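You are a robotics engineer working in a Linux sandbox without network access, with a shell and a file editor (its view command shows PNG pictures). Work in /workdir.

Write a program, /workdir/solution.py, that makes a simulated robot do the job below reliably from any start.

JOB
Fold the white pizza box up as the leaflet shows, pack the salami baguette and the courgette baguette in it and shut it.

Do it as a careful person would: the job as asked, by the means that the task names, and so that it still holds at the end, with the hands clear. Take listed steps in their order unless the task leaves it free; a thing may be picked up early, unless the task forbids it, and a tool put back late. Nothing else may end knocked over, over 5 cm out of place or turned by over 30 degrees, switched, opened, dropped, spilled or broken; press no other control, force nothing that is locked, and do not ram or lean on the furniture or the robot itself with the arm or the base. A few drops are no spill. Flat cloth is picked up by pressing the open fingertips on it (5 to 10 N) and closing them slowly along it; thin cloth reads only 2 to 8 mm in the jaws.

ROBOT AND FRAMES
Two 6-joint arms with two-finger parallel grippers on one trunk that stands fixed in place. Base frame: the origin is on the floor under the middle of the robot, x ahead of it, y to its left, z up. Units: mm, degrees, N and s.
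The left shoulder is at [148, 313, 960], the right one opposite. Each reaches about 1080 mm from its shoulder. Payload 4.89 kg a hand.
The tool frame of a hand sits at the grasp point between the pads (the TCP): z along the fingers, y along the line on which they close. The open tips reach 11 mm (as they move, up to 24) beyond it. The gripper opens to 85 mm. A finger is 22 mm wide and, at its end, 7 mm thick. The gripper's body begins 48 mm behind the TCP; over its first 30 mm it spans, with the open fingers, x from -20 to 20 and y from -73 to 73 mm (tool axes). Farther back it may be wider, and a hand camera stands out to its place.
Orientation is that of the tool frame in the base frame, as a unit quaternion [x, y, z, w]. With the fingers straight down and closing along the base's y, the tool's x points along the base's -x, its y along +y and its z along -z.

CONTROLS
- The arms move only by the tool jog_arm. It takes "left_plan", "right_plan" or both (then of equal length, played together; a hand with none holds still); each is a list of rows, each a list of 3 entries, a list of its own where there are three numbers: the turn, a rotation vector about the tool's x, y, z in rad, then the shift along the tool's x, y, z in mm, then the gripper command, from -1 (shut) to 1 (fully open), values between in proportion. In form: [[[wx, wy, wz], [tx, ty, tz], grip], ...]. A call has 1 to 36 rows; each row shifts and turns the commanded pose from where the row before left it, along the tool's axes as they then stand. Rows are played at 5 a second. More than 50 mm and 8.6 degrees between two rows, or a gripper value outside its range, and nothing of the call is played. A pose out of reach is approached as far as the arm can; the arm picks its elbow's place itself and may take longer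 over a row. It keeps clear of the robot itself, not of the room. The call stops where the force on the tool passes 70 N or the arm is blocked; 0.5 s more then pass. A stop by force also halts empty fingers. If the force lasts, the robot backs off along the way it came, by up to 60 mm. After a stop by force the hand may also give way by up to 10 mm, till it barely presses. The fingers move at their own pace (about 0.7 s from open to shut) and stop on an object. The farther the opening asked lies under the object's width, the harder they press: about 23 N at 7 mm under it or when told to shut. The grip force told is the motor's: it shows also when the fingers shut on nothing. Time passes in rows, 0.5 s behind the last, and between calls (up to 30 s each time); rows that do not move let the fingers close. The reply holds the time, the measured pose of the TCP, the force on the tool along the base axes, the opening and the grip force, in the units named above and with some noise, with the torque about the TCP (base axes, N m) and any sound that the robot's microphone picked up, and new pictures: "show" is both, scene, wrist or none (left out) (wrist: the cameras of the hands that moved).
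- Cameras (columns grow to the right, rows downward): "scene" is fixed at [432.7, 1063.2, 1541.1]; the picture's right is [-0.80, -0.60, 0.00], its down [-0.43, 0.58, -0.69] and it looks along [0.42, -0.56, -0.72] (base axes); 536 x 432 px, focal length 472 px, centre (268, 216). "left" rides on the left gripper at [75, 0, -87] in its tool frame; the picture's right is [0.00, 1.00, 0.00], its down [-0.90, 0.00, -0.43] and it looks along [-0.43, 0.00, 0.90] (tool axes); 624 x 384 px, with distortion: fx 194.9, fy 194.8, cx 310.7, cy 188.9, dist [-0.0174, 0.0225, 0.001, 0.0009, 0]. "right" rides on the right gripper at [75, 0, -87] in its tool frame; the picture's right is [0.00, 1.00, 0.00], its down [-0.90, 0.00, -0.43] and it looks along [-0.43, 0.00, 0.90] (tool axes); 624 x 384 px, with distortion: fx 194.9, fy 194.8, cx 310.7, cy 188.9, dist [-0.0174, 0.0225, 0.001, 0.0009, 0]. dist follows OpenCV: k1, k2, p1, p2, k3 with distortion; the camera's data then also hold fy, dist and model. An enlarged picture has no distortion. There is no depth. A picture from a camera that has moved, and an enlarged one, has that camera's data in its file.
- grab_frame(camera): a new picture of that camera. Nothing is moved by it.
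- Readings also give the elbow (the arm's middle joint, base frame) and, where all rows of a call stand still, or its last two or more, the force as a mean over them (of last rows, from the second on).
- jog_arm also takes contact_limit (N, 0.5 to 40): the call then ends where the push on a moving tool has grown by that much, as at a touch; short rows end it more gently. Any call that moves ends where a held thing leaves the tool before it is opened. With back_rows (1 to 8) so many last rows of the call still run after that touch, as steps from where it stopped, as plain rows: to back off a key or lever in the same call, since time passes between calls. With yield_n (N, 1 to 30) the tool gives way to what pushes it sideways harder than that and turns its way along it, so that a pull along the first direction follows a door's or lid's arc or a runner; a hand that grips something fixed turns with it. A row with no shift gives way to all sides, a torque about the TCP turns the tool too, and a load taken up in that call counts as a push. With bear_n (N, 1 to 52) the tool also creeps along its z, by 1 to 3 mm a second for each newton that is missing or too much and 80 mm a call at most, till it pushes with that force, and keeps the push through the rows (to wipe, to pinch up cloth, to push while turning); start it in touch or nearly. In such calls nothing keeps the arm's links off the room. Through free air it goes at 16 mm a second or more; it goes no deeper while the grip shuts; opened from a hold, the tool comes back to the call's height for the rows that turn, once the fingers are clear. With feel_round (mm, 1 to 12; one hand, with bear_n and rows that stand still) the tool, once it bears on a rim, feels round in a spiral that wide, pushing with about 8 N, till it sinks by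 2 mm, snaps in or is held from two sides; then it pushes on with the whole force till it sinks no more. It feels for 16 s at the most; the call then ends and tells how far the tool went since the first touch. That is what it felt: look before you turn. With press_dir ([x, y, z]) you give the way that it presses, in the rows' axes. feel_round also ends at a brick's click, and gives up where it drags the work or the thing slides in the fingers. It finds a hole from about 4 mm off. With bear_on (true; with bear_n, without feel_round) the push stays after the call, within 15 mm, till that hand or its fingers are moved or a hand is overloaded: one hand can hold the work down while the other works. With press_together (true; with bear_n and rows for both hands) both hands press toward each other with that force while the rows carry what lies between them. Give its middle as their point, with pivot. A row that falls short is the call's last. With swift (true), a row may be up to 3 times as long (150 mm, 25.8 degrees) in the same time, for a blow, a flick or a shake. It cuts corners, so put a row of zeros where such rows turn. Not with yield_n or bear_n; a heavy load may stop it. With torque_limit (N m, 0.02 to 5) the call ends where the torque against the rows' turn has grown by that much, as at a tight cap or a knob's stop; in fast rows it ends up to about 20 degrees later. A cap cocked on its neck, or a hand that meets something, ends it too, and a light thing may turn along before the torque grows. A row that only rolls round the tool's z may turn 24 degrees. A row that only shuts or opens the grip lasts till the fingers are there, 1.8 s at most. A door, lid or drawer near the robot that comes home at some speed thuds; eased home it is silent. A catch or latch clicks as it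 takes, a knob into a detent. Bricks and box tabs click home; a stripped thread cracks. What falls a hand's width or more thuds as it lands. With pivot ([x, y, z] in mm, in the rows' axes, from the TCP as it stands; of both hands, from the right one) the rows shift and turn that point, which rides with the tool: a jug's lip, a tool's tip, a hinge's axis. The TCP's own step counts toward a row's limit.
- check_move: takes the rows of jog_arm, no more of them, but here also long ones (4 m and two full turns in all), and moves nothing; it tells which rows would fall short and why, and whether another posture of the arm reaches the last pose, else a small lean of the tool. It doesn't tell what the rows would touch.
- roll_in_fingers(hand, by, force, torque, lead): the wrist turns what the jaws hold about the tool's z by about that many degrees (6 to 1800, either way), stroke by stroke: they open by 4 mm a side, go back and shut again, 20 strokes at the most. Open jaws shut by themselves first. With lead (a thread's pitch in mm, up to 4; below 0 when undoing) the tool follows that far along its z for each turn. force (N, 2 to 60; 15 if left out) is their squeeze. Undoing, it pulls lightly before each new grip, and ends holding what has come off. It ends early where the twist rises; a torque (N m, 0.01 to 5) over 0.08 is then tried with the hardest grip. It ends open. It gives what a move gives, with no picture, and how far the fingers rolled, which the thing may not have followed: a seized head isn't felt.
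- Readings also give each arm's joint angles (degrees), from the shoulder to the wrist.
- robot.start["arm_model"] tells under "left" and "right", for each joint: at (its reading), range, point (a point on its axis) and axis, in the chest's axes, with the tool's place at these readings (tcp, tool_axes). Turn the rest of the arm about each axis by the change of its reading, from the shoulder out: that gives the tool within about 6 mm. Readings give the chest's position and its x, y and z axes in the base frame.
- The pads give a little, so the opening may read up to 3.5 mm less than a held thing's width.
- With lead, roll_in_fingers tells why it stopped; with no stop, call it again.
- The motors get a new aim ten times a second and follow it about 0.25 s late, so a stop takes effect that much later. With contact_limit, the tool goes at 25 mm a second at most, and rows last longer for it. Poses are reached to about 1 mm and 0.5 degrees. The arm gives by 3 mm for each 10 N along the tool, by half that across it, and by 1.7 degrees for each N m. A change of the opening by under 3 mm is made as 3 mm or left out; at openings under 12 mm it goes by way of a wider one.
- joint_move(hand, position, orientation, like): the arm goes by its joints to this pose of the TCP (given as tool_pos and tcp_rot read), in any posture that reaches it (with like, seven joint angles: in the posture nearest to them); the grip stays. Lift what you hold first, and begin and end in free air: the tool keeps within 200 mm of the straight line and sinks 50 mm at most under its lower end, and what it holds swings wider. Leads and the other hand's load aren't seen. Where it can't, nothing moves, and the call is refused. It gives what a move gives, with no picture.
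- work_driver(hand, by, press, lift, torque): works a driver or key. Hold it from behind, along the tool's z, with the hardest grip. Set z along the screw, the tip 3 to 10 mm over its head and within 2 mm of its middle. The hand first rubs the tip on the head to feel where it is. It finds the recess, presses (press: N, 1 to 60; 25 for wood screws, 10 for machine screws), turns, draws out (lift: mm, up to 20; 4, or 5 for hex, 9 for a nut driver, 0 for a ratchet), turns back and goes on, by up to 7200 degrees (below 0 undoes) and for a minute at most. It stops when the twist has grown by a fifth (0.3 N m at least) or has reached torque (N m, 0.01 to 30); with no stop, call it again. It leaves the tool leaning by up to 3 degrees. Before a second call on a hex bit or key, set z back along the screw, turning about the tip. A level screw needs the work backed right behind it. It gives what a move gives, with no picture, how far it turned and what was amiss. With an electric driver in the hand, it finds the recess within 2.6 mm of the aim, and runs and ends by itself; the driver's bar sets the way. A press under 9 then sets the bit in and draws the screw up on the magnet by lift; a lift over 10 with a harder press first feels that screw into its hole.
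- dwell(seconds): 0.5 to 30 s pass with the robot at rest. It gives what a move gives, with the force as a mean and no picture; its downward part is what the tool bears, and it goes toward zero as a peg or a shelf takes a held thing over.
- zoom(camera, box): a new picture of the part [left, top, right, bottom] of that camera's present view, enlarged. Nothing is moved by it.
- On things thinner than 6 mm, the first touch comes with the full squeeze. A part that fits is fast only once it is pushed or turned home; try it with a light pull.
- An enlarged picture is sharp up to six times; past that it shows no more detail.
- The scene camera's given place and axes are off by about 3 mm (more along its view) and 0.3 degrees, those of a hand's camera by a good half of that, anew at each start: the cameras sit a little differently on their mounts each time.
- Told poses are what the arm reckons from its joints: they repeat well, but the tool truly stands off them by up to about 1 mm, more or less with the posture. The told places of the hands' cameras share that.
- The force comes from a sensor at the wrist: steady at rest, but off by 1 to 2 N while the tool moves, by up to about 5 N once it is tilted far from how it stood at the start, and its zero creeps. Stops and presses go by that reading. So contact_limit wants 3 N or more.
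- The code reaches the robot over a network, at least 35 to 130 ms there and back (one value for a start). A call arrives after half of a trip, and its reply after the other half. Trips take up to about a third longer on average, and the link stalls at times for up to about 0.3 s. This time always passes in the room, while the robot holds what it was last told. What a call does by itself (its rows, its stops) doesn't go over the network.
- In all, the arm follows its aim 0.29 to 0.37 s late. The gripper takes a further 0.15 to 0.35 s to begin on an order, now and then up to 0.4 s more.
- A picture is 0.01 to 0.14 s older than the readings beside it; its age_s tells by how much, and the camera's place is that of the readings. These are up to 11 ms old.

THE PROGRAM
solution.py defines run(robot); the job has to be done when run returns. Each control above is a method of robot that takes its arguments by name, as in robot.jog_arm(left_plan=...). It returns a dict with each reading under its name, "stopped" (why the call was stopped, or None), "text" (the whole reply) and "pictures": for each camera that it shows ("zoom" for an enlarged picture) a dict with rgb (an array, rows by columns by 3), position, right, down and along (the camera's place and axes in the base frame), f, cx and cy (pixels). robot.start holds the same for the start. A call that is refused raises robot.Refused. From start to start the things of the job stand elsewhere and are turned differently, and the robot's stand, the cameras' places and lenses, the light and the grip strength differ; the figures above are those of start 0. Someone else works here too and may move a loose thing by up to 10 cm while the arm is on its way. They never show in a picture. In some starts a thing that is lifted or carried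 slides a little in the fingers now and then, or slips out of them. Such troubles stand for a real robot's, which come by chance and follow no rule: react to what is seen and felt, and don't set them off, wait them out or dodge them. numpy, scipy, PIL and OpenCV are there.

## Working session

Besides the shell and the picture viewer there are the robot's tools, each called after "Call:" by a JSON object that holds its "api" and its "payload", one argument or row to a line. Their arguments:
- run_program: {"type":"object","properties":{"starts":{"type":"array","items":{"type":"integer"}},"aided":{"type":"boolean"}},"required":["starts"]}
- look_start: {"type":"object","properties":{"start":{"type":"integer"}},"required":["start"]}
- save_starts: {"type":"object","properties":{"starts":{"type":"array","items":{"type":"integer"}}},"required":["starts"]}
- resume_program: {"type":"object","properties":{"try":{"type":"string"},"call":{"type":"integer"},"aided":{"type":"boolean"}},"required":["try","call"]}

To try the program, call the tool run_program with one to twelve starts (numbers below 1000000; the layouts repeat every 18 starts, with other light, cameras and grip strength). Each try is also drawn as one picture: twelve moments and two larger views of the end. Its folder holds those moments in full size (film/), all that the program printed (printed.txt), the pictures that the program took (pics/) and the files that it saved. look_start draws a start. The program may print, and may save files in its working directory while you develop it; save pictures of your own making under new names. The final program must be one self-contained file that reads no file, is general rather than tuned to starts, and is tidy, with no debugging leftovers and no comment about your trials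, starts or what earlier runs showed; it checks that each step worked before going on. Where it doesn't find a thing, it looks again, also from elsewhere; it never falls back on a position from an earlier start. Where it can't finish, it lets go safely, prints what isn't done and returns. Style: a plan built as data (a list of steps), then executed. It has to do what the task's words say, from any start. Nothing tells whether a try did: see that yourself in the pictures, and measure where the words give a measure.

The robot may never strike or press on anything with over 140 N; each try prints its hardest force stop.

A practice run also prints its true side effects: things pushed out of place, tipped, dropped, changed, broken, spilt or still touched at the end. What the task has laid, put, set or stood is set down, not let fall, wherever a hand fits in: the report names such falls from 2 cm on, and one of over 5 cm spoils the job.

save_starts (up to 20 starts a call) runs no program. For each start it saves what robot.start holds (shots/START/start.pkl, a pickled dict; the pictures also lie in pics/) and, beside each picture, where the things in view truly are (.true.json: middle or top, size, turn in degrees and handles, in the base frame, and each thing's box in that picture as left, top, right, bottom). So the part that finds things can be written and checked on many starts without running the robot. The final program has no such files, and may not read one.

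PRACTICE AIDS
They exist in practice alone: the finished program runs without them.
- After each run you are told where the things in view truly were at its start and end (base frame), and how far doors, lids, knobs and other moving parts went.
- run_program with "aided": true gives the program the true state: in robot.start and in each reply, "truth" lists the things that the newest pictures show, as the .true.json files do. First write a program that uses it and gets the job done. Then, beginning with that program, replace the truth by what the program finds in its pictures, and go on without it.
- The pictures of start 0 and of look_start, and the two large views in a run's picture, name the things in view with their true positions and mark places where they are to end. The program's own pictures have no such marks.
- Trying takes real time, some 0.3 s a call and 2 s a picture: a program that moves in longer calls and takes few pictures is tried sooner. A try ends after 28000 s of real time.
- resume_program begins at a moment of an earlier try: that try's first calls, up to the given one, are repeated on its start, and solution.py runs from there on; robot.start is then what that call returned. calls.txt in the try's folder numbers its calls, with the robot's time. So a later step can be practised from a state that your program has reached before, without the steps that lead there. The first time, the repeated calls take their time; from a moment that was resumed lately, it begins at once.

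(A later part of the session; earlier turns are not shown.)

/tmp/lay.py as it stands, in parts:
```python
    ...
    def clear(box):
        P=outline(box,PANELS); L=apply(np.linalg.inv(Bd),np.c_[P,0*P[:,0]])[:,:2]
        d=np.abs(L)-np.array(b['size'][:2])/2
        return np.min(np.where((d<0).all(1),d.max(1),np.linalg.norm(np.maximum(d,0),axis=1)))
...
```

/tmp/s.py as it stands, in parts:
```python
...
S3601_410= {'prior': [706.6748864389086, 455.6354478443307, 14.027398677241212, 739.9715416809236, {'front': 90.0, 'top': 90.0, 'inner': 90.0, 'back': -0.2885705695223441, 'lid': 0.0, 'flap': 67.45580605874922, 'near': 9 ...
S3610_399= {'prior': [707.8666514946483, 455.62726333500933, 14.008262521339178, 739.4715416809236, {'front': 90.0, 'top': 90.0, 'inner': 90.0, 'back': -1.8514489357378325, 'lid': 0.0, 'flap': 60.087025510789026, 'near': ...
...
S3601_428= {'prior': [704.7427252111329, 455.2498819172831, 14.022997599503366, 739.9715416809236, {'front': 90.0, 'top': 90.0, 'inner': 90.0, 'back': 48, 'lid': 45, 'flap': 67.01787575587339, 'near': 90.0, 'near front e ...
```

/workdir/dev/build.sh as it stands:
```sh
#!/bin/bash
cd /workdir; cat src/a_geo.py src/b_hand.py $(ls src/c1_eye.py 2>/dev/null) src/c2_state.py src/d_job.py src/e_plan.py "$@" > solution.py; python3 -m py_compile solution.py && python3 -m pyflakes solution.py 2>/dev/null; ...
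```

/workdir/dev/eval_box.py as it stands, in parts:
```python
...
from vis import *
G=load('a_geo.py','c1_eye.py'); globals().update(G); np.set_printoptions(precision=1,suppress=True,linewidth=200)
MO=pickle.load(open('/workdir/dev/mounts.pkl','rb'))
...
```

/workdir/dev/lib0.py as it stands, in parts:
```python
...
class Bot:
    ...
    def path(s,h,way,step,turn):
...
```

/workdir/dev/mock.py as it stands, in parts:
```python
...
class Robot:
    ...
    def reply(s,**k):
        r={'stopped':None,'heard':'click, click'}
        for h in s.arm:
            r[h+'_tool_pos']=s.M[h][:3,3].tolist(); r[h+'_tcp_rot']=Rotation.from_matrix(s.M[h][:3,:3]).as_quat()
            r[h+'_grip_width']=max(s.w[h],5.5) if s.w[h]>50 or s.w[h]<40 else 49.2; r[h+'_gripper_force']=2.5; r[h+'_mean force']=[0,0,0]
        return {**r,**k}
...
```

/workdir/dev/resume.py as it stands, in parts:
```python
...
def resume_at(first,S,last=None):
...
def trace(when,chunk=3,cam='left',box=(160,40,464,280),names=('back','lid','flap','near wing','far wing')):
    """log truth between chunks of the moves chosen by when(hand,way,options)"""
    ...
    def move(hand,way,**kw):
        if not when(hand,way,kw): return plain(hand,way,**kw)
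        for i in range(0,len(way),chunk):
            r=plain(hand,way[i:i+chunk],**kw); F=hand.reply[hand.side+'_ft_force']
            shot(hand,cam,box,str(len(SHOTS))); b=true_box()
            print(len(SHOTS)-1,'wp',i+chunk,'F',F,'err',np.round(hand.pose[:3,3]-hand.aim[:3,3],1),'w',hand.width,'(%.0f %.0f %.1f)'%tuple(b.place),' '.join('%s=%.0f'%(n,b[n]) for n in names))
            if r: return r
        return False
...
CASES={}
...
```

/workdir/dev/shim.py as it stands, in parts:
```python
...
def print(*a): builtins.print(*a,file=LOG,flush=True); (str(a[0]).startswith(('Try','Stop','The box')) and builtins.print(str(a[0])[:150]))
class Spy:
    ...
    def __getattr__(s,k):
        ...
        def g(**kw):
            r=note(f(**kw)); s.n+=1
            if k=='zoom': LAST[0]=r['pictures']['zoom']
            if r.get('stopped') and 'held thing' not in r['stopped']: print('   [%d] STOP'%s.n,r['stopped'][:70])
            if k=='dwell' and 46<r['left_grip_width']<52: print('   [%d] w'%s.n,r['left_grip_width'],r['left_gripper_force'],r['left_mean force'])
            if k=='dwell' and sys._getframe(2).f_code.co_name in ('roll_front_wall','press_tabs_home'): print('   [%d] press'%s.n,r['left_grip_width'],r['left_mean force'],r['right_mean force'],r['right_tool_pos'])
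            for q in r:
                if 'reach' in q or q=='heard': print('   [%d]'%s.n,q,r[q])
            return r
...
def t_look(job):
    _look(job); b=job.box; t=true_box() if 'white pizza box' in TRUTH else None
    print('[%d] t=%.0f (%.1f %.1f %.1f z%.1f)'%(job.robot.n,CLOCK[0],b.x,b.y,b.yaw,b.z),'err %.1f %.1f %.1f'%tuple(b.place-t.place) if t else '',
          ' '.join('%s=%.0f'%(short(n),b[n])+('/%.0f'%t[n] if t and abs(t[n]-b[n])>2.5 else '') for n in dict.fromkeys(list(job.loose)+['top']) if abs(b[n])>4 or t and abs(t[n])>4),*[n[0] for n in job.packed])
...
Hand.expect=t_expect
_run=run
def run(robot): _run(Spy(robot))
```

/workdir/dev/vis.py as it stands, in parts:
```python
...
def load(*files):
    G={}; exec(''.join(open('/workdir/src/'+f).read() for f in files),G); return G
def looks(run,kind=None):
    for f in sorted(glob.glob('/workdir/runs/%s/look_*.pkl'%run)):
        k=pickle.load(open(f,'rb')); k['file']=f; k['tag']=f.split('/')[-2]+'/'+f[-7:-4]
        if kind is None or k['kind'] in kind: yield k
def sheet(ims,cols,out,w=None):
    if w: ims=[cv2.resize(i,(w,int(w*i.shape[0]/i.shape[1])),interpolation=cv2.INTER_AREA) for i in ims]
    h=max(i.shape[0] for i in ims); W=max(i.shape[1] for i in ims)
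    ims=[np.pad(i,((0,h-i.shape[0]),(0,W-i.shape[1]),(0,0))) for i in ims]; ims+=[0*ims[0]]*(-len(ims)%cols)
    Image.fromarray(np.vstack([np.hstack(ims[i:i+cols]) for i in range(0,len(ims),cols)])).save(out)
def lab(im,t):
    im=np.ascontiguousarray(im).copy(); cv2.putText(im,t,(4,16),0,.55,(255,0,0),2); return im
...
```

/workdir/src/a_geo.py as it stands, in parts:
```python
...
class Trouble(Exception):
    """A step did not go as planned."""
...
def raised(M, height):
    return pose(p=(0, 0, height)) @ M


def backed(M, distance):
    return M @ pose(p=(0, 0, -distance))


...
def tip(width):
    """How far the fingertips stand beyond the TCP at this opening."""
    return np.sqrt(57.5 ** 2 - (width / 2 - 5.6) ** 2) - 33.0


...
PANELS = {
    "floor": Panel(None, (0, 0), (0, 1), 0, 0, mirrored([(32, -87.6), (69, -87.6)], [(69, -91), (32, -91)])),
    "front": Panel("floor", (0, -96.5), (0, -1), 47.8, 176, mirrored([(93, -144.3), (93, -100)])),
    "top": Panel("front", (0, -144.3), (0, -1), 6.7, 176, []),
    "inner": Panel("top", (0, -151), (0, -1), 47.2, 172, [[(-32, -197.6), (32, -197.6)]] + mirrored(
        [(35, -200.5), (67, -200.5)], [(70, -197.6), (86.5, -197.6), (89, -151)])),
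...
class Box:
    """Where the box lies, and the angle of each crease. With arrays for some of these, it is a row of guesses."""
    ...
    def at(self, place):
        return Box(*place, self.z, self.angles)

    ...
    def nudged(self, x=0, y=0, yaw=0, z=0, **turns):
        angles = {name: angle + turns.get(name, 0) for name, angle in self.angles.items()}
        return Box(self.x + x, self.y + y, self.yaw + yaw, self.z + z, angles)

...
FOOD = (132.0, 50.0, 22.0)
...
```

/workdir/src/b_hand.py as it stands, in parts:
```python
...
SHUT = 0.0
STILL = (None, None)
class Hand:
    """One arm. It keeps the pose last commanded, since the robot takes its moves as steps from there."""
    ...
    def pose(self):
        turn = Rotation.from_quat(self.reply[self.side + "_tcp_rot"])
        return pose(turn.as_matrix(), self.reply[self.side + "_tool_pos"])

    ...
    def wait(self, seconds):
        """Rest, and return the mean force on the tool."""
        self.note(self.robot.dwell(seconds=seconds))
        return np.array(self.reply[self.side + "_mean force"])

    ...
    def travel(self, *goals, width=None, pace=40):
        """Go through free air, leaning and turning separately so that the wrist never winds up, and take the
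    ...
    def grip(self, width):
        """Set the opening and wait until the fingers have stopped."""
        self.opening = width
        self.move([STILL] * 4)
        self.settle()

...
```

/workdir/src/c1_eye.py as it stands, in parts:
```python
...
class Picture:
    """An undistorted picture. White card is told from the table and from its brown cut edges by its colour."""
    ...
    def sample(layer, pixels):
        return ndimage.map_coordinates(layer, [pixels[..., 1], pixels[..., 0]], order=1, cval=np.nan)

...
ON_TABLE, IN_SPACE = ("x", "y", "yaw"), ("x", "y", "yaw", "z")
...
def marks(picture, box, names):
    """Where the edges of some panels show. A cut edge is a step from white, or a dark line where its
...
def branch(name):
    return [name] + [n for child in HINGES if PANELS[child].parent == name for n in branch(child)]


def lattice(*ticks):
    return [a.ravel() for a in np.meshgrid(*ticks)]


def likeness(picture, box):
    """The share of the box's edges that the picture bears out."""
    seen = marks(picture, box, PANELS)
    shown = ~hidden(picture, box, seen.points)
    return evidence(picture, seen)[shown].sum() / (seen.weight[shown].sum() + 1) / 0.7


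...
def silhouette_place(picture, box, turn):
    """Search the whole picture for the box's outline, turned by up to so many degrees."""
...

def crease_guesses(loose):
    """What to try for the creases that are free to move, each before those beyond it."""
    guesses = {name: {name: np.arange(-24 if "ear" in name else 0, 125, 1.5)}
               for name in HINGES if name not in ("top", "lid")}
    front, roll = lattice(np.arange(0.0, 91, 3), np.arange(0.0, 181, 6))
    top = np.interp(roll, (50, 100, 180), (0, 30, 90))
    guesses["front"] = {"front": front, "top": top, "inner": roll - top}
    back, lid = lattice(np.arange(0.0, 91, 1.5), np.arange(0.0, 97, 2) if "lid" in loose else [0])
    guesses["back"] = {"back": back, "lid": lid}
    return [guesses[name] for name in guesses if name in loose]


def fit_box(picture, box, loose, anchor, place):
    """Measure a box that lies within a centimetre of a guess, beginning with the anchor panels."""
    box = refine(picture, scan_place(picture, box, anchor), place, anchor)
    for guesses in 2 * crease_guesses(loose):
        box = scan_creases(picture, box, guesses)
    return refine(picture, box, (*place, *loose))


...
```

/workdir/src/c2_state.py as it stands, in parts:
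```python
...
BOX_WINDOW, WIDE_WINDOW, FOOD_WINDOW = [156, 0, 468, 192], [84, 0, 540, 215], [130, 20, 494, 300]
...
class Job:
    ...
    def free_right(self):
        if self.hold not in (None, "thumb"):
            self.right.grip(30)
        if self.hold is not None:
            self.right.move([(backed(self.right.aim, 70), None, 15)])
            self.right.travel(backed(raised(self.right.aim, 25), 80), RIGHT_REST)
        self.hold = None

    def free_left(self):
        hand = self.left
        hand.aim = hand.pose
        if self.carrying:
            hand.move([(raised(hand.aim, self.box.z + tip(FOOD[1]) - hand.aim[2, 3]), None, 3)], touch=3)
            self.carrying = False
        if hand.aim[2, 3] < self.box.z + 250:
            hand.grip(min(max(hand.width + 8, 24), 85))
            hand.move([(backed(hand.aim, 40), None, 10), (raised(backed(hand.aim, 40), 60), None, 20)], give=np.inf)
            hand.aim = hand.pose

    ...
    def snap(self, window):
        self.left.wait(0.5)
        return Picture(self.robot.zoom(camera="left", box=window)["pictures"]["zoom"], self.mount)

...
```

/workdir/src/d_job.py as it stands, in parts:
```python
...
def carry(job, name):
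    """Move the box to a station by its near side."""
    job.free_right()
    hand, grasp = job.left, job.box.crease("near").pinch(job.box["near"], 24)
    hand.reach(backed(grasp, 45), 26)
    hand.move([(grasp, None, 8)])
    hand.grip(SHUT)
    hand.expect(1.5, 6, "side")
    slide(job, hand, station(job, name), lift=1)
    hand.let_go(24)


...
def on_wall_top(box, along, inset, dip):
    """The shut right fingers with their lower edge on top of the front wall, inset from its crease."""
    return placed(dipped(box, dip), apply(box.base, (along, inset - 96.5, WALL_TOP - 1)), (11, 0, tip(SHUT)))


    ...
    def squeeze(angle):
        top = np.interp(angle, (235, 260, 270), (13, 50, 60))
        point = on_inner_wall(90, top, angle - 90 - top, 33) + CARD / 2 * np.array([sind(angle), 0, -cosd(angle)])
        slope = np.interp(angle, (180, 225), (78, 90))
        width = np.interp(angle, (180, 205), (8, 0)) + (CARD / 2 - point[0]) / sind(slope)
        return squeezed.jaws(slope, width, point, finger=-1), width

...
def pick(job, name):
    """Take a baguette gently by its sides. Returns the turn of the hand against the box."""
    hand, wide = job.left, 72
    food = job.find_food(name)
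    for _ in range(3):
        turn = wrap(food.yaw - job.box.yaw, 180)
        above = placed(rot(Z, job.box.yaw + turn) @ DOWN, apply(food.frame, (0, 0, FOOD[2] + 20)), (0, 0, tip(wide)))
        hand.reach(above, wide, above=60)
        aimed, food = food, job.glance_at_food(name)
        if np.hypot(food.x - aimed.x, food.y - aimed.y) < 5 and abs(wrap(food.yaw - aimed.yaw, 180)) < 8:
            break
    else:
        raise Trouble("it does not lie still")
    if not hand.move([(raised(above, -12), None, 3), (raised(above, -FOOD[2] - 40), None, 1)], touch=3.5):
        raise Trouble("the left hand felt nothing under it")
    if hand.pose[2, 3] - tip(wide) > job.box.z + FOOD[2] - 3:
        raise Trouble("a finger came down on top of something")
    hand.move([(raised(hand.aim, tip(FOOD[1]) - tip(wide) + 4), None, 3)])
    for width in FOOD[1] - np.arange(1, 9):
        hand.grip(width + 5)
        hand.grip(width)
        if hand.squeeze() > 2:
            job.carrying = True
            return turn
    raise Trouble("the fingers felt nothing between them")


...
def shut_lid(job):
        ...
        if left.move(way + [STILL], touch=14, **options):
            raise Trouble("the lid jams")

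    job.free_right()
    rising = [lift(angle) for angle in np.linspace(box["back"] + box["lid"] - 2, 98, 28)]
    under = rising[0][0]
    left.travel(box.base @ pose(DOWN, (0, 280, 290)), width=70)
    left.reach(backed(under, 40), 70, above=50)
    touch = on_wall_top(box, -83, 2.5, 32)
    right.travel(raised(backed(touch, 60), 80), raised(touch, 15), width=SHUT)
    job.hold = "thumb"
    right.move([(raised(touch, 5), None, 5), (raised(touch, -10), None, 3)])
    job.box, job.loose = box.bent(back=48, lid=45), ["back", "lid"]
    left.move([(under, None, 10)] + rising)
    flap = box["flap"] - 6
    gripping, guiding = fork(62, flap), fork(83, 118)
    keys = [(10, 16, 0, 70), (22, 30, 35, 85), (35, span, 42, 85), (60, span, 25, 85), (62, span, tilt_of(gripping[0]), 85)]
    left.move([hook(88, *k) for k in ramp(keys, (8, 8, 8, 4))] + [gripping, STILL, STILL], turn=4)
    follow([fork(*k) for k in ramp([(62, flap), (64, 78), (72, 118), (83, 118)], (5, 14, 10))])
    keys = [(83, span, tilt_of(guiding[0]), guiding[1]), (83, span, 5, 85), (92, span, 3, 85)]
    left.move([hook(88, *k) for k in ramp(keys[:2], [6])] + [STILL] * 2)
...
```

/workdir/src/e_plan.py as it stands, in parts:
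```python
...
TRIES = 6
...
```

View /workdir/runs/059_start3610/shots.png

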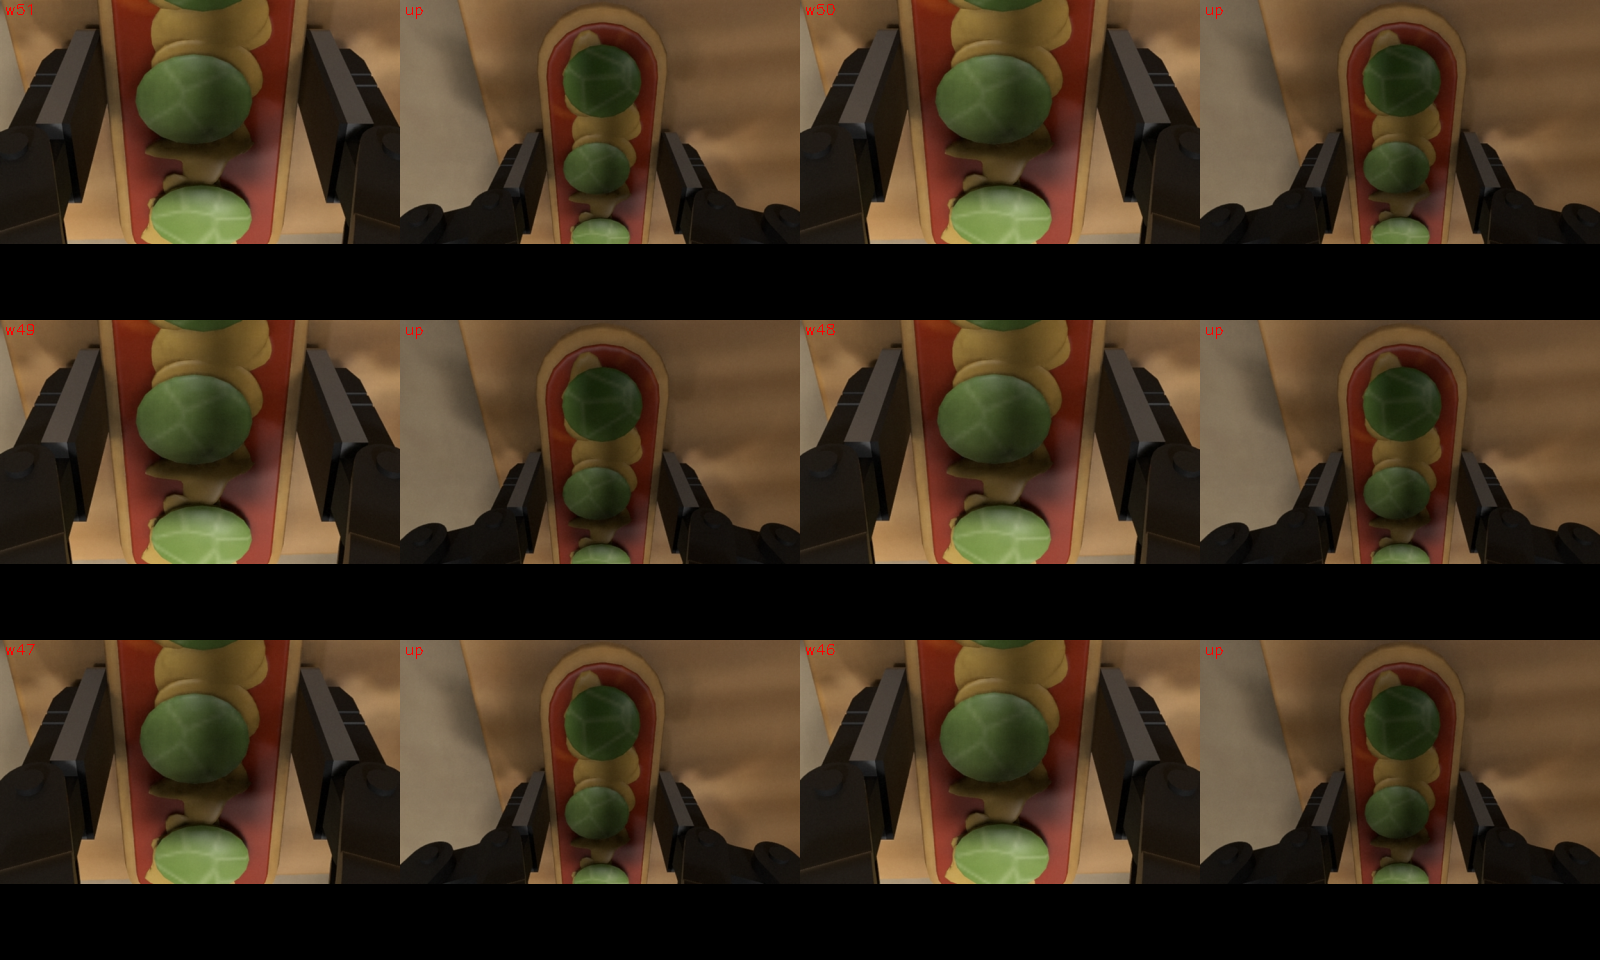

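```bash
cd /workdir; python3 - <<'E'
s=open('src/d_job.py').read()
old=s[s.index("    for width in FOOD[1] - np.arange(1, 9):"):s.index("    job.free_right()\n    hand, box = job.left, job.box\n    side = -next")]
new='''    for width in FOOD[1] - np.arange(0.7, 3.6, 0.4):
        hand.grip(width + 4)
        hand.grip(width)
        if hand.squeeze() > 1.3:
            break
    job.carrying = True
    return turn


def pack(job, name):
    def check_hold():
        x, y, z = hand.pose[:3, 3]
        food = find_baguettes(job.snap(FOOD_WINDOW), z - tip(FOOD[1]) - 4).get(name)
        if food is None or np.hypot(food.x - x, food.y - y) > 20:
            raise Trouble("it is not in the fingers")

'''
s=s.replace(old,new)
s=s.replace('"""Take a baguette gently by its sides. Returns the turn of the hand against the box."""','"""Take a baguette by its sides, closing only until it is felt. Returns the turn of the hand against the box."""')
open('src/d_job.py','w').write(s)
s=open('dev/shim.py').read()
s=s.replace('_run=run\n','''_fb=find_baguettes
def find_baguettes(p,z):
    f=_fb(p,z)
    if z>770: print('   held',{n[:3]:np.round(v,1).tolist() for n,v in f.items()},np.round(sys._getframe(1).f_locals['hand'].pose[:3,3],1))
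    return f
_sq=Hand.squeeze
def t_sq(h): v=_sq(h); print('   [%d] squeeze %.1f -> %.1f %.2f'%(h.robot.n,h.opening,h.width,v)); return v
Hand.squeeze=t_sq
_run=run
''')
s=s.replace('''            if k=='dwell' and 46<r['left_grip_width']<52: print('   [%d] w'%s.n,r['left_grip_width'],r['left_gripper_force'],r['left_mean force'])
''','')
open('dev/shim.py','w').write(s)
E
cat > /tmp/r.py <<'E'
def c():
    resume_at('pack the cour',S3610_399,last='pack the cour')
CASES.update({966.6:c})
E
dev/build.sh dev/shim.py dev/resume.py /tmp/s.py /tmp/r.py; tail -12 runs/054_start3601/log.txt | cut -c1-150; sed -n 408,432p runs/054_start3601/calls.txt | tr '\n' ';'; cat runs/056_start3601/log.txt | cut -c1-170
```

```text
   [394] STOP stopped in row 34 (left hand): the force on the tool changed by as muc
   [397] w 49.1 3.8 [0.05, -0.57, -0.62]
   [398] w 49.1 3.8 [-0.01, -0.53, -0.63]
   [400] w 49.1 3.9 [-0.11, -0.39, -1.46]
   [402] w 49.1 3.9 [0.48, -1.15, -1.29]
[410] t=967 (704.7 455.2 14.0 z740.0)  flap=67 nw=97 fw=96 top=90 s c
   [420] STOP stopped in row 11 (left hand): the force on the tool changed by as muc
Trying to shut the lid and tuck its flap in: the lid jams.
[428] t=1021 (704.1 466.6 14.2 z740.0)  back=48 lid=46 top=90 s c
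   [437] STOP stopped in row 7 (left hand): the force on the tool changed by as much
Trying to shut the lid and tuck its flap in: the lid jams.
Stopped: the box is nowhere to be seen. Not done: shut the lid and tuck its flap in; press the lid home.
408 966.0 s jog_arm;409 967.0 s dwell;410 967.1 s zoom;411 971.2 s jog_arm;412 973.3 s jog_arm;413 974.3 s jog_arm;414 978.9 s jog_arm;415 981.0 s jog_arm;416 988.9 s jog_arm;417 996.7 s jog_arm;418 998.0 s jog_arm;419 1002.7 s jog_arm;420 1005.5 s jog_arm;421 1007.4 s jog_arm;422 1008.4 s dwell;423 1010.4 s jog_arm;424 1012.1 s jog_arm;425 1016.7 s jog_arm;426 1019.6 s jog_arm;427 1020.7 s dwell;428 1020.7 s zoom;429 1033.7 s jog_arm;430 1035.7 s jog_arm;431 1036.7 s jog_arm;432 1041.4 s jog_arm;[3] t=969 (704.7 455.3 14.0 z740.0) err -1.3 1.3 0.1 flap=68 nw=97 fw=97 top=90/93 s c
0 wp 5 F [-1.4, -1.1, -0.8] err [-0.2  0.1  0.9] w 70.0 (706 454 13.9) back=8 lid=0 flap=68 near wing=97 far wing=97
1 wp 10 F [-1.2, -1.1, -1.3] err [-0.3 -0.5  0.1] w 70.0 (706 454 13.9) back=24 lid=3 flap=68 near wing=97 far wing=97
2 wp 15 F [-1.2, -1.1, -1.3] err [-0.5 -0.3  0.5] w 70.0 (706 454 13.9) back=24 lid=6 flap=68 near wing=97 far wing=97
3 wp 20 F [-0.9, -0.3, -1.3] err [-1.   0.   0.2] w 70.0 (706 454 13.5) back=24 lid=9 flap=68 near wing=97 far wing=97
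4 wp 25 F [-0.5, 0.6, -0.4] err [-1.  -0.8  0.2] w 70.0 (707 454 13.5) back=24 lid=11 flap=68 near wing=97 far wing=97
5 wp 30 F [0.1, 0.2, -0.4] err [-1.6 -0.9  0.4] w 70.0 (707 454 13.5) back=24 lid=12 flap=68 near wing=97 far wing=97
6 wp 5 F [-0.7, -0.2, 0.6] err [-1.8 -0.8  0.1] w 80.4 (707 454 13.5) back=24 lid=13 flap=68 near wing=97 far wing=97
7 wp 10 F [-0.9, 0.0, 0.5] err [-1.4 -0.7 -0.4] w 84.4 (707 454 13.5) back=24 lid=21 flap=68 near wing=97 far wing=97
8 wp 15 F [-1.8, -0.7, 0.7] err [-1.  -0.4 -0.4] w 84.4 (707 454 13.3) back=90 lid=29 flap=68 near wing=97 far wing=97
9 wp 20 F [-1.2, 0.5, -0.1] err [-1.1 -0.4 -0.7] w 84.4 (707 454 13.3) back=90 lid=44 flap=68 near wing=97 far wing=97
10 wp 25 F [-1.6, 0.1, 0.4] err [-1.2 -0.7  0.1] w 84.4 (707 454 13.3) back=90 lid=57 flap=68 near wing=97 far wing=97
11 wp 30 F [0.0, -1.3, 0.8] err [-1.6 -0.7 -0.1] w 73.6 (707 454 13.3) back=90 lid=58 flap=68 near wing=97 far wing=97
12 wp 35 F [-0.1, -1.4, 0.4] err [-1.7 -0.8 -0.3] w 73.6 (707 454 13.3) back=90 lid=58 flap=68 near wing=97 far wing=97
13 wp 5 F [0.4, -1.1, 0.4] err [-1.3 -1.  -0.1] w 68.0 (707 454 13.3) back=88 lid=64 flap=77 near wing=97 far wing=97
14 wp 10 F [0.1, -1.9, 0.7] err [-1.3 -0.9 -0.1] w 62.4 (707 454 13.5) back=84 lid=70 flap=85 near wing=97 far wing=97
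15 wp 15 F [-0.1, -2.3, 0.6] err [-1.2 -1.3 -0. ] w 59.6 (707 454 13.5) back=85 lid=73 flap=96 near wing=97 far wing=96
16 wp 20 F [2.0, -2.8, 1.5] err [-1.1 -1.4  0.3] w 53.2 (707 454 13.9) back=85 lid=76 flap=112 near wing=96 far wing=96
17 wp 25 F [2.3, -2.2, 0.8] err [-1.  -2.1 -0.1] w 53.2 (706 454 13.9) back=86 lid=80 flap=112 near wing=96 far wing=96
18 wp 30 F [1.1, -3.2, 1.4] err [-1.3 -2.   0.3] w 53.2 (706 455 13.9) back=86 lid=84 flap=111 near wing=96 far wing=96
19 wp 5 F [-0.1, 0.1, -0.5] err [-1.1 -1.1 -0.4] w 80.4 (706 455 13.9) back=87 lid=84 flap=98 near wing=96 far wing=96
20 wp 10 F [0.4, 0.6, -0.6] err [-1.3 -1.1  0.3] w 85.3 (706 455 13.9) back=87 lid=84 flap=98 near wing=96 far wing=96
21 wp 5 F [0.3, -0.3, -0.6] err [-1.3 -1.3 -0.1] w 85.3 (706 456 13.3) back=87 lid=92 flap=88 near wing=96 far wing=96
22 wp 10 F [-0.3, -0.8, 1.2] err [-1.6 -1.1  0.5] w 85.3 (706 456 13.3) back=87 lid=92 flap=87 near wing=96 far wing=96
[62] t=1059 (704.6 457.1 13.7 z740.0) err -1.4 1.1 0.3 back=87 lid=95 top=90/93 s c
The box is folded, packed and shut.
```

Call:
{"api": "resume_program", "payload": {
  "try": "054_start3610",
  "call": 399,
  "aided": true
}}

```text
start 3610: the program ran to its end; ended at 1037 s after 41 calls; force stops 0; side effects: none; picture: runs/060_start3610/film.png
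truly, at the start (base frame, mm): white pizza box middle [744.0, 472.0, 741.0], turned -7.0 degrees; salami baguette middle [698.0, 122.0, 763.0], turned -84.0 degrees; white pizza box inside top [744.0, 474.0, 743.0], turned -7.0 degrees; courgette baguette middle [790.0, 124.0, 763.0], turned -92.0 degrees; white pizza box left side middle [629.0, 487.0, 741.0], turned to 0.0 degrees (shut 90.0, open 0.0); white pizza box left front ear middle [614.0, 365.0, 741.0], turned to -0.0 degrees (shut 90.0, open 0.0); white pizza box left back ear middle [644.0, 606.0, 741.0], turned to 0.0 degrees (shut 90.0, open 0.0); red plug middle [756.0, -58.0, 747.0], turned -81.0 degrees; white pizza box front wall middle [728.0, 352.0, 741.0], turned to -0.0 degrees (shut 90.0, open 0.0); white pizza box wall top middle [725.0, 325.0, 741.0], turned to -0.0 degrees (shut 90.0, open 0.0); serving board middle [743.0, 123.0, 746.0], turned -89.0 degrees; white pizza box inner wall middle [722.0, 298.0, 741.0], turned to 0.0 degrees (shut 90.0, open 0.0); white pizza box back wall middle [759.0, 592.0, 741.0], turned to -0.0 degrees (shut 90.0, open 0.0); yellow plug middle [758.0, -198.0, 747.0], turned -81.0 degrees; white pizza box left lid wing middle [669.0, 723.0, 741.0], turned to 0.0 degrees (shut 90.0, open 0.0); white pizza box right side middle [858.0, 457.0, 741.0], turned to 0.0 degrees (shut 90.0, open 0.0)
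truly, at the end (base frame, mm): white pizza box middle [709.0, 457.0, 741.0], turned 14.0 degrees; salami baguette middle [747.0, 470.0, 754.0], turned -76.0 degrees; white pizza box inside top [708.0, 459.0, 743.0], turned 14.0 degrees; courgette baguette middle [670.0, 449.0, 754.0], turned -76.0 degrees; white pizza box right back ear middle [749.0, 563.0, 766.0], turned to 90.3 degrees (shut 90.0, open 0.0); white pizza box left back ear middle [623.0, 532.0, 766.0], turned to 90.4 degrees (shut 90.0, open 0.0); white pizza box back wall middle [679.0, 574.0, 742.0], turned to 0.1 degrees (shut 90.0, open 0.0); white pizza box right lid wing middle [732.0, 710.0, 761.0], turned to 97.0 degrees (shut 90.0, open 0.0); white pizza box right side middle [798.0, 480.0, 766.0], turned to 89.7 degrees (shut 90.0, open 0.0); white pizza box lid middle [651.0, 686.0, 742.0], turned to -0.0 degrees (shut 90.0, open 0.0); white pizza box left lid wing middle [568.0, 669.0, 761.0], turned to 97.6 degrees (shut 90.0, open 0.0); white pizza box left side middle [620.0, 435.0, 766.0], turned to 89.7 degrees (shut 90.0, open 0.0); white pizza box wall top middle [732.0, 367.0, 789.0], turned to 92.4 degrees (shut 90.0, open 0.0); white pizza box inner wall middle [731.0, 370.0, 766.0], turned to 86.8 degrees (shut 90.0, open 0.0); white pizza box lid flap middle [627.0, 782.0, 760.0], turned to 67.8 degrees (shut 90.0, open 0.0); white pizza box front wall middle [733.0, 363.0, 766.0], turned to 89.4 degrees (shut 90.0, open 0.0)
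truly, parts that move: white pizza box left side turns from 90 (shut) to 0 (open) degrees: 0 at the start, 0 to 89.7 on the way, 89.7 at the end; white pizza box left front ear turns from 90 (shut) to 0 (open) degrees: -0 at the start, -0 to 89.6 on the way, 89.6 at the end; white pizza box left back ear turns from 90 (shut) to 0 (open) degrees: 0 at the start, 0 to 90.4 on the way, 90.4 at the end; white pizza box front wall turns from 90 (shut) to 0 (open) degrees: -0 at the start, -0 to 89.4 on the way, 89.4 at the end; white pizza box wall top turns from 90 (shut) to 0 (open) degrees: -0 at the start, -0 to 92.4 on the way, 92.4 at the end; white pizza box inner wall turns from 90 (shut) to 0 (open) degrees: 0 at the start, 0 to 86.8 on the way, 86.8 at the end; white pizza box back wall turns from 90 (shut) to 0 (open) degrees: -0 at the start, -0 to 0.1 on the way, 0.1 at the end; white pizza box left lid wing turns from 90 (shut) to 0 (open) degrees: 0 at the start, 0 to 97.6 on the way, 97.6 at the end
The box is folded, packed and shut.
```

```bash
cd /workdir; cat runs/060_start3610/log.txt | cut -c1-170
```

```text
[3] t=969 (708.9 455.7 14.1 z739.5) err -0.1 -1.3 -0.3 flap=60/68 nw=96 fw=96 top=90 s
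   [12] STOP stopped in row 3 (left hand): the force on the tool changed by as much
   [20] squeeze 49.3 -> 49.6 0.80
   [27] squeeze 48.9 -> 49.2 2.13
   held {'cou': [787.2, 117.8, 88.0, 802.9]} [787.6 120.5 828. ]
   held {'cou': [668.6, 441.9, 104.0, 803.3]} [668.  445.2 828.2]
[41] t=1037 (708.6 455.5 14.1 z739.5) err -0.4 -1.5 -0.3 flap=60/68 nw=96 fw=96 top=90 s c
The box is folded, packed and shut.
```

```bash
cd /workdir; python3 - <<'E'
import sys; sys.path.insert(0,'dev')
from vis import *
ims=[lab(k['pic']['rgb'],k['tag']) for k in looks('054_start3601') if int(k['tag'][-3:])>=428]
print(len(ims))
sheet(ims[:6],3,'/tmp/m.png',520)
E
```

```text
8
```

View /tmp/m.png

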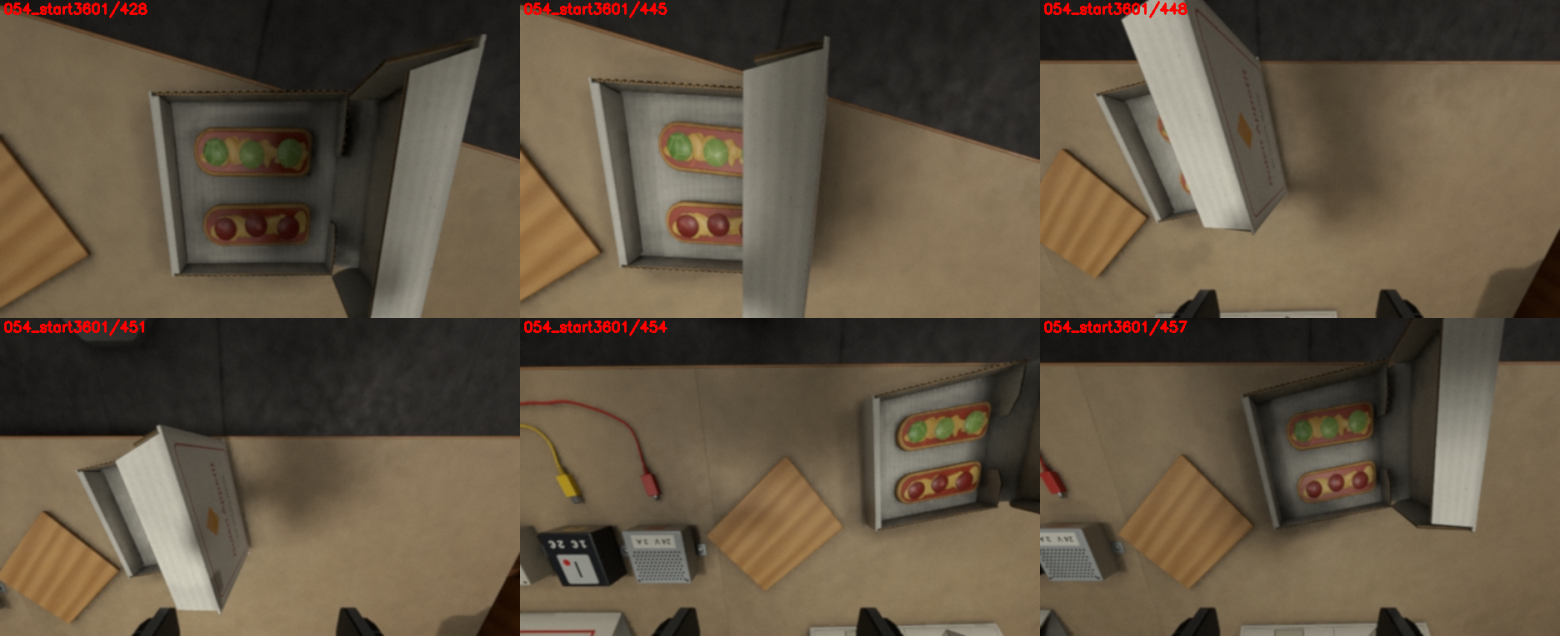

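```bash
cd /workdir; cat > /tmp/t1.py <<'E'
import sys; sys.path.insert(0,'dev')
from vis import *
G=load('a_geo.py','c1_eye.py'); globals().update({k:v for k,v in G.items() if k not in ('marks',) and not k.startswith('__')})
ims=[]
for k in looks('054_start3601'):
    if not 428<=int(k['tag'][-3:])<=457: continue
    p=Picture(k['pic'],k['mount']); b=Box(*k['prior'])
    s=silhouette_place(p,b,40); t=fit_box(p,b.at((719,398,11)),k['loose'],PANELS,ON_TABLE)
    print(k['tag'],np.round(s.place),np.round(t.place,1),round(t['back']),round(t['lid']),round(likeness(p,t),2))
    ims.append(lab(np.repeat(((p.card+1)*127).astype(np.uint8)[...,None],3,2),k['tag']))
sheet(ims[:6],3,'/tmp/m.png',520)
E
python3 /tmp/t1.py; cat dev/eval_box.py
```

```text
054_start3601/428 [715. 472.  14.] [719.5 405.6  14.2] 63 12 -0.37
054_start3601/445 [738. 327.   6.] [717.5 398.6  11.2] 50 47 0.59
054_start3601/448 [740. 293.   4.] [718.3 398.2  11. ] 38 62 0.5
054_start3601/451 [731. 297. -18.] [717.8 398.3  11.1] 49 47 0.48
054_start3601/454 [ 887. -188.    0.] [716.6 398.2  11.2] 49 48 0.19
054_start3601/457 [720. 441.   8.] [717.1 398.2  11.5] 55 42 0.29
import sys; sys.path.insert(0,'/workdir/dev')
from vis import *
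G=load('a_geo.py','c1_eye.py'); globals().update(G); np.set_printoptions(precision=1,suppress=True,linewidth=200)
MO=pickle.load(open('/workdir/dev/mounts.pkl','rb'))
TN={'left side':'near','right side':'far','left front ear':'near front ear','left back ear':'near back ear','right front ear':'far front ear','right back ear':'far back ear','front wall':'front','wall top':'top','inner wall':'inner','back wall':'back','lid':'lid','lid flap':'flap','left lid wing':'near wing','right lid wing':'far wing'}
def loose_for(pr):
    l=branch('near')+branch('far')+['inner']
    if pr['front']>45: l=['back','flap','near wing','far wing'] if pr.yaw>-20 else ['front','top','inner']
    if pr['lid']>20: l=['back','lid']
    return l
mode=sys.argv[1]; E={}; LK=[]; t=time.time(); n=0
for r in sorted(glob.glob('/workdir/runs/'+sys.argv[2])):
    st=int(r.split('start')[1]); L=list(looks(r.split('/')[-1],('box',)))
    for i,k in enumerate(L):
        tb=Box(*k['box']); pr=Box(*k['prior']); lo=loose_for(pr if mode!='prev' else tb)
        if mode=='next':
            if i+1==len(L): continue
            pr=Box(*tb.place,tb.z,L[i+1]['prior'][4]); lo=loose_for(pr)
        if mode=='prev':
            if i==0: continue
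            pr=Box(*tb.place,tb.z,L[i-1]['prior'][4])
        p=Picture(k['pic'],MO[st])
        if mode=='moved': pr=pr.nudged(60,-50,15)
        if tb['lid']>20 and mode=='pred': pr=pr.bent(back=88,lid=93); lo=['back','lid']
        b=find_box(p,pr,lo)
        if b is None: print(k['tag'],'NOT FOUND'); continue
        n+=1; e=dict(zip(('x','y','yaw'),b.place-tb.place)); e.update({v:b[v]-tb[v] for q,v in TN.items() if q in k['fresh'] and v in lo})
        lk=likeness(p,b); LK.append(lk)
        for a,v in e.items(): E.setdefault(a+('' if a in 'x y yaw' else ' up' if tb[a]>35 else ' flat'),[]).append(v)
        bad={a:'%.0f>%.0f'%(tb.angles.get(a,0),tb.angles.get(a,0)+v) for a,v in e.items() if abs(v)>{'x':3,'y':3,'yaw':1.2,'back':4}.get(a,4 if tb.angles.get(a,0)>35 else 12)}
        if bad or lk<.4: print(k['tag'],'%.2f'%lk,bad)
for a,v in sorted(E.items()): print('%-20s n=%3d med %.1f  p5..95 %.1f %.1f'%(a,len(v),np.median(v),*np.percentile(v,[5,95])))
print('like',np.round(np.percentile(LK,[0,5,50,100]),2).tolist(),'%.2f s'%((time.time()-t)/n))
```

View /tmp/m.png

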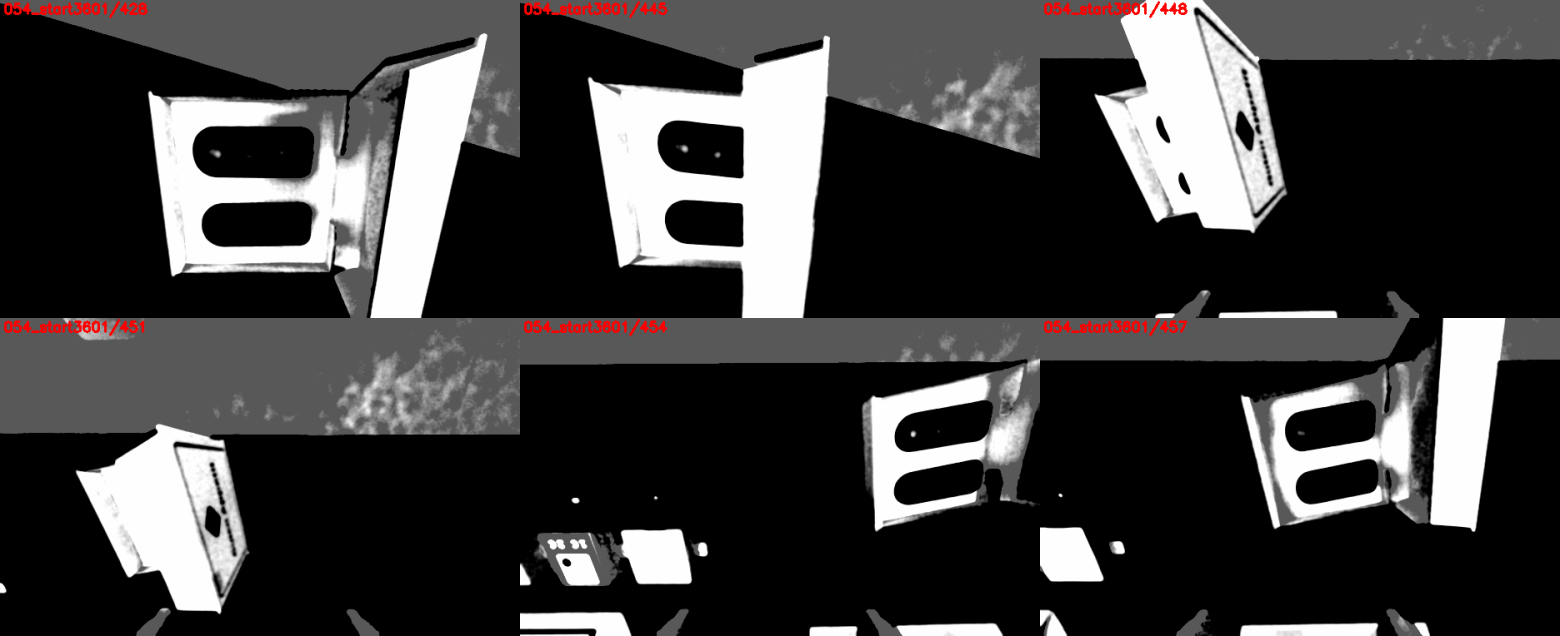

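```bash
cd /workdir; python3 - <<'E'
s=open('src/c1_eye.py').read()
s=s.replace('''def crease_guesses(loose):''','''def edge_place(picture, box):
    """Search round a guess for where the cut edges bound the card. Slower, but true to a standing lid."""
    ticks, yaws = np.arange(-120, 121, 10), np.arange(-32, 33, 4)
    x, y = lattice(ticks, ticks)
    scores = []
    for yaw in yaws:
        seen = marks(picture, box.nudged(x, y, yaw), PANELS)
        inner, outer = picture.sample(picture.card, np.array([seen.pixels + k * seen.normals for k in (-6, 6)]))
        scores.append(np.nansum((np.maximum(inner, outer) - np.minimum(inner, outer) / 2) * seen.weight[..., 0], -1))
    turn, best = np.unravel_index(np.argmax(scores), np.shape(scores))
    return box.nudged(x[best], y[best], yaws[turn])


def crease_guesses(loose):''')
open('src/c1_eye.py','w').write(s)
E
cat > /tmp/t1.py <<'E'
import sys; sys.path.insert(0,'dev')
from vis import *
G=load('a_geo.py','c1_eye.py'); globals().update({k:v for k,v in G.items() if not k.startswith('__')})
for k in looks('054_start3601'):
    if not 428<=int(k['tag'][-3:])<=457: continue
    p=Picture(k['pic'],k['mount']); b=Box(*k['prior']); t0=time.time()
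    s=edge_place(p,b); t1=time.time()-t0
    rigid = [name for name in PANELS if not any(name in branch(crease) for crease in k['loose'])]
    for an in (PANELS,rigid):
        t=fit_box(p,s,k['loose'],an,ON_TABLE)
        print(k['tag'],np.round(s.place),np.round(t.place,1),round(t['back']),round(t['lid']),round(likeness(p,t),2),round(t1,1))
E
python3 /tmp/t1.py
```

```text
054_start3601/428 [705. 465.  14.] [704.  466.6  14.3] 49 46 0.52 3.0
054_start3601/428 [705. 465.  14.] [704.  466.6  14.3] 49 46 0.52 3.0
054_start3601/445 [724. 397.  10.] [717.5 398.6  11.2] 50 47 0.59 2.9
054_start3601/445 [724. 397.  10.] [717.5 398.6  11.2] 50 47 0.59 2.9
054_start3601/448 [714. 397.  10.] [718.3 398.2  11. ] 38 62 0.5 2.9
054_start3601/448 [714. 397.  10.] [717.4 398.1  11.4] 50 48 0.48 2.9
054_start3601/451 [724. 357.  14.] [719.2 364.2  11. ] 49 36 -0.04 2.8
054_start3601/451 [724. 357.  14.] [717.9 364.1  11.2] 51 34 -0.06 2.8
054_start3601/454 [714. 407.  14.] [716.6 398.2  11.2] 49 48 0.19 2.8
054_start3601/454 [714. 407.  14.] [716.6 398.2  11.2] 48 49 0.19 2.8
054_start3601/457 [714. 397.  10.] [717.1 398.2  11.4] 55 42 0.29 2.7
054_start3601/457 [714. 397.  10.] [717.1 398.2  11.4] 55 42 0.29 2.7
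```

```bash
cd /workdir; python3 - <<'E'
s=open('src/c1_eye.py').read()
old=s[s.index("    rigid = [name for name in PANELS if not any"):s.index("def find_baguettes")]
new='''    def best_fit(*guesses):
        fits = [fit_box(picture, guess, loose, anchor, place) for guess, anchor in guesses]
        return max(fits, key=lambda fit: likeness(picture, fit))

    rigid = [name for name in PANELS if not any(name in branch(crease) for crease in loose)]
    best = best_fit((box, PANELS), (box, rigid), (silhouette_place(picture, box, turn), rigid))
    if likeness(picture, best) < 0.45:
        best = best_fit((best, PANELS), (edge_place(picture, box), rigid))
    return best if likeness(picture, best) > 0.25 else None


'''
s=s.replace(old,new)
open('src/c1_eye.py','w').write(s)

s=open('src/c2_state.py').read()
s=s.replace('''            hand.move([(backed(hand.aim, 40), None, 10), (raised(backed(hand.aim, 40), 60), None, 20)], give=np.inf)
''','''            clear = backed(hand.aim, 40)
            hand.move([(clear, None, 10), (raised(clear, self.box.z + 290 - clear[2, 3]), None, 20)], give=np.inf)
''')
open('src/c2_state.py','w').write(s)

s=open('src/d_job.py').read()
s=s.replace('''    touch = on_wall_top(box, -83, 2.5, 32)
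    right.travel(raised(backed(touch, 60), 80), raised(touch, 15), width=SHUT)
    job.hold = "thumb"
    right.move([(raised(touch, 5), None, 5), (raised(touch, -10), None, 3)])
''','''    touch = on_wall_top(box, -86, 5.5, 32)
    right.travel(raised(backed(touch, 60), 80), raised(touch, 15), width=SHUT)
    job.hold, unloaded = "thumb", right.wait(0.5)
    right.move([(raised(touch, 5), None, 5), (raised(touch, -10), None, 3), STILL])
    if (right.wait(0.5) - unloaded)[2] < 4:
        raise Trouble("the right hand missed the front wall")
''')
open('src/d_job.py','w').write(s)

s=open('dev/shim.py').read()
s=s.replace('''            for q in r:
''','''            if k in ('dwell','jog_arm') and (k=='dwell' or 'left_plan' in kw) and sys._getframe(2).f_code.co_name in ('shut_lid','follow'): print('   [%d] shut'%s.n,r.get('left_ft_force'),r.get('left_grip_width'),r.get('right_ft_force'),r.get('right_tool_pos'),(r.get('stopped') or '')[:18])
            for q in r:
''')
s=s.replace("_run=run\n",'''_fbx=find_box; LIKE=[0]
def find_box(p,*a,**k):
    b=_fbx(p,*a,**k); LIKE[0]=likeness(p,b) if b else 0
    if b is None: print('   box not found')
    return b
_run=run
''').replace("""print('[%d] t=%.0f (%.1f %.1f %.1f z%.1f)'%(job.robot.n,CLOCK[0],b.x,b.y,b.yaw,b.z)""","""print('[%d] t=%.0f (%.1f %.1f %.1f) L%.2f'%(job.robot.n,CLOCK[0],b.x,b.y,b.yaw,LIKE[0])""")
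open('dev/shim.py','w').write(s)
E
cat > /tmp/r.py <<'E'
def b():
    global TRIES; TRIES=1
    resume_at('shut the lid',S3601_410,last='shut the lid')
    trace(lambda h,w,k: h.side=='left' and sys._getframe(2).f_code.co_name in ('shut_lid','follow') and len(w)>5,chunk=99,cam='right',box=(200,110,424,290))
def d():
    global TRIES; TRIES=1
    resume_at('shut the lid',S3601_428,last='shut the lid')
    trace(lambda h,w,k: h.side=='left' and sys._getframe(2).f_code.co_name in ('shut_lid','follow') and len(w)>5,chunk=8,cam='right',box=(100,0,524,330))
CASES.update({967.1:b,1020.7:d})
E
python3 - <<'E'
s=open('/workdir/dev/resume.py').read()
s=s.replace("'w',hand.width,","'w',hand.width,'R',hand.reply.get('right_ft_force'),")
open('/workdir/dev/resume.py','w').write(s)
E
dev/build.sh dev/shim.py dev/resume.py /tmp/s.py /tmp/r.py
```

```text
(no output)
```

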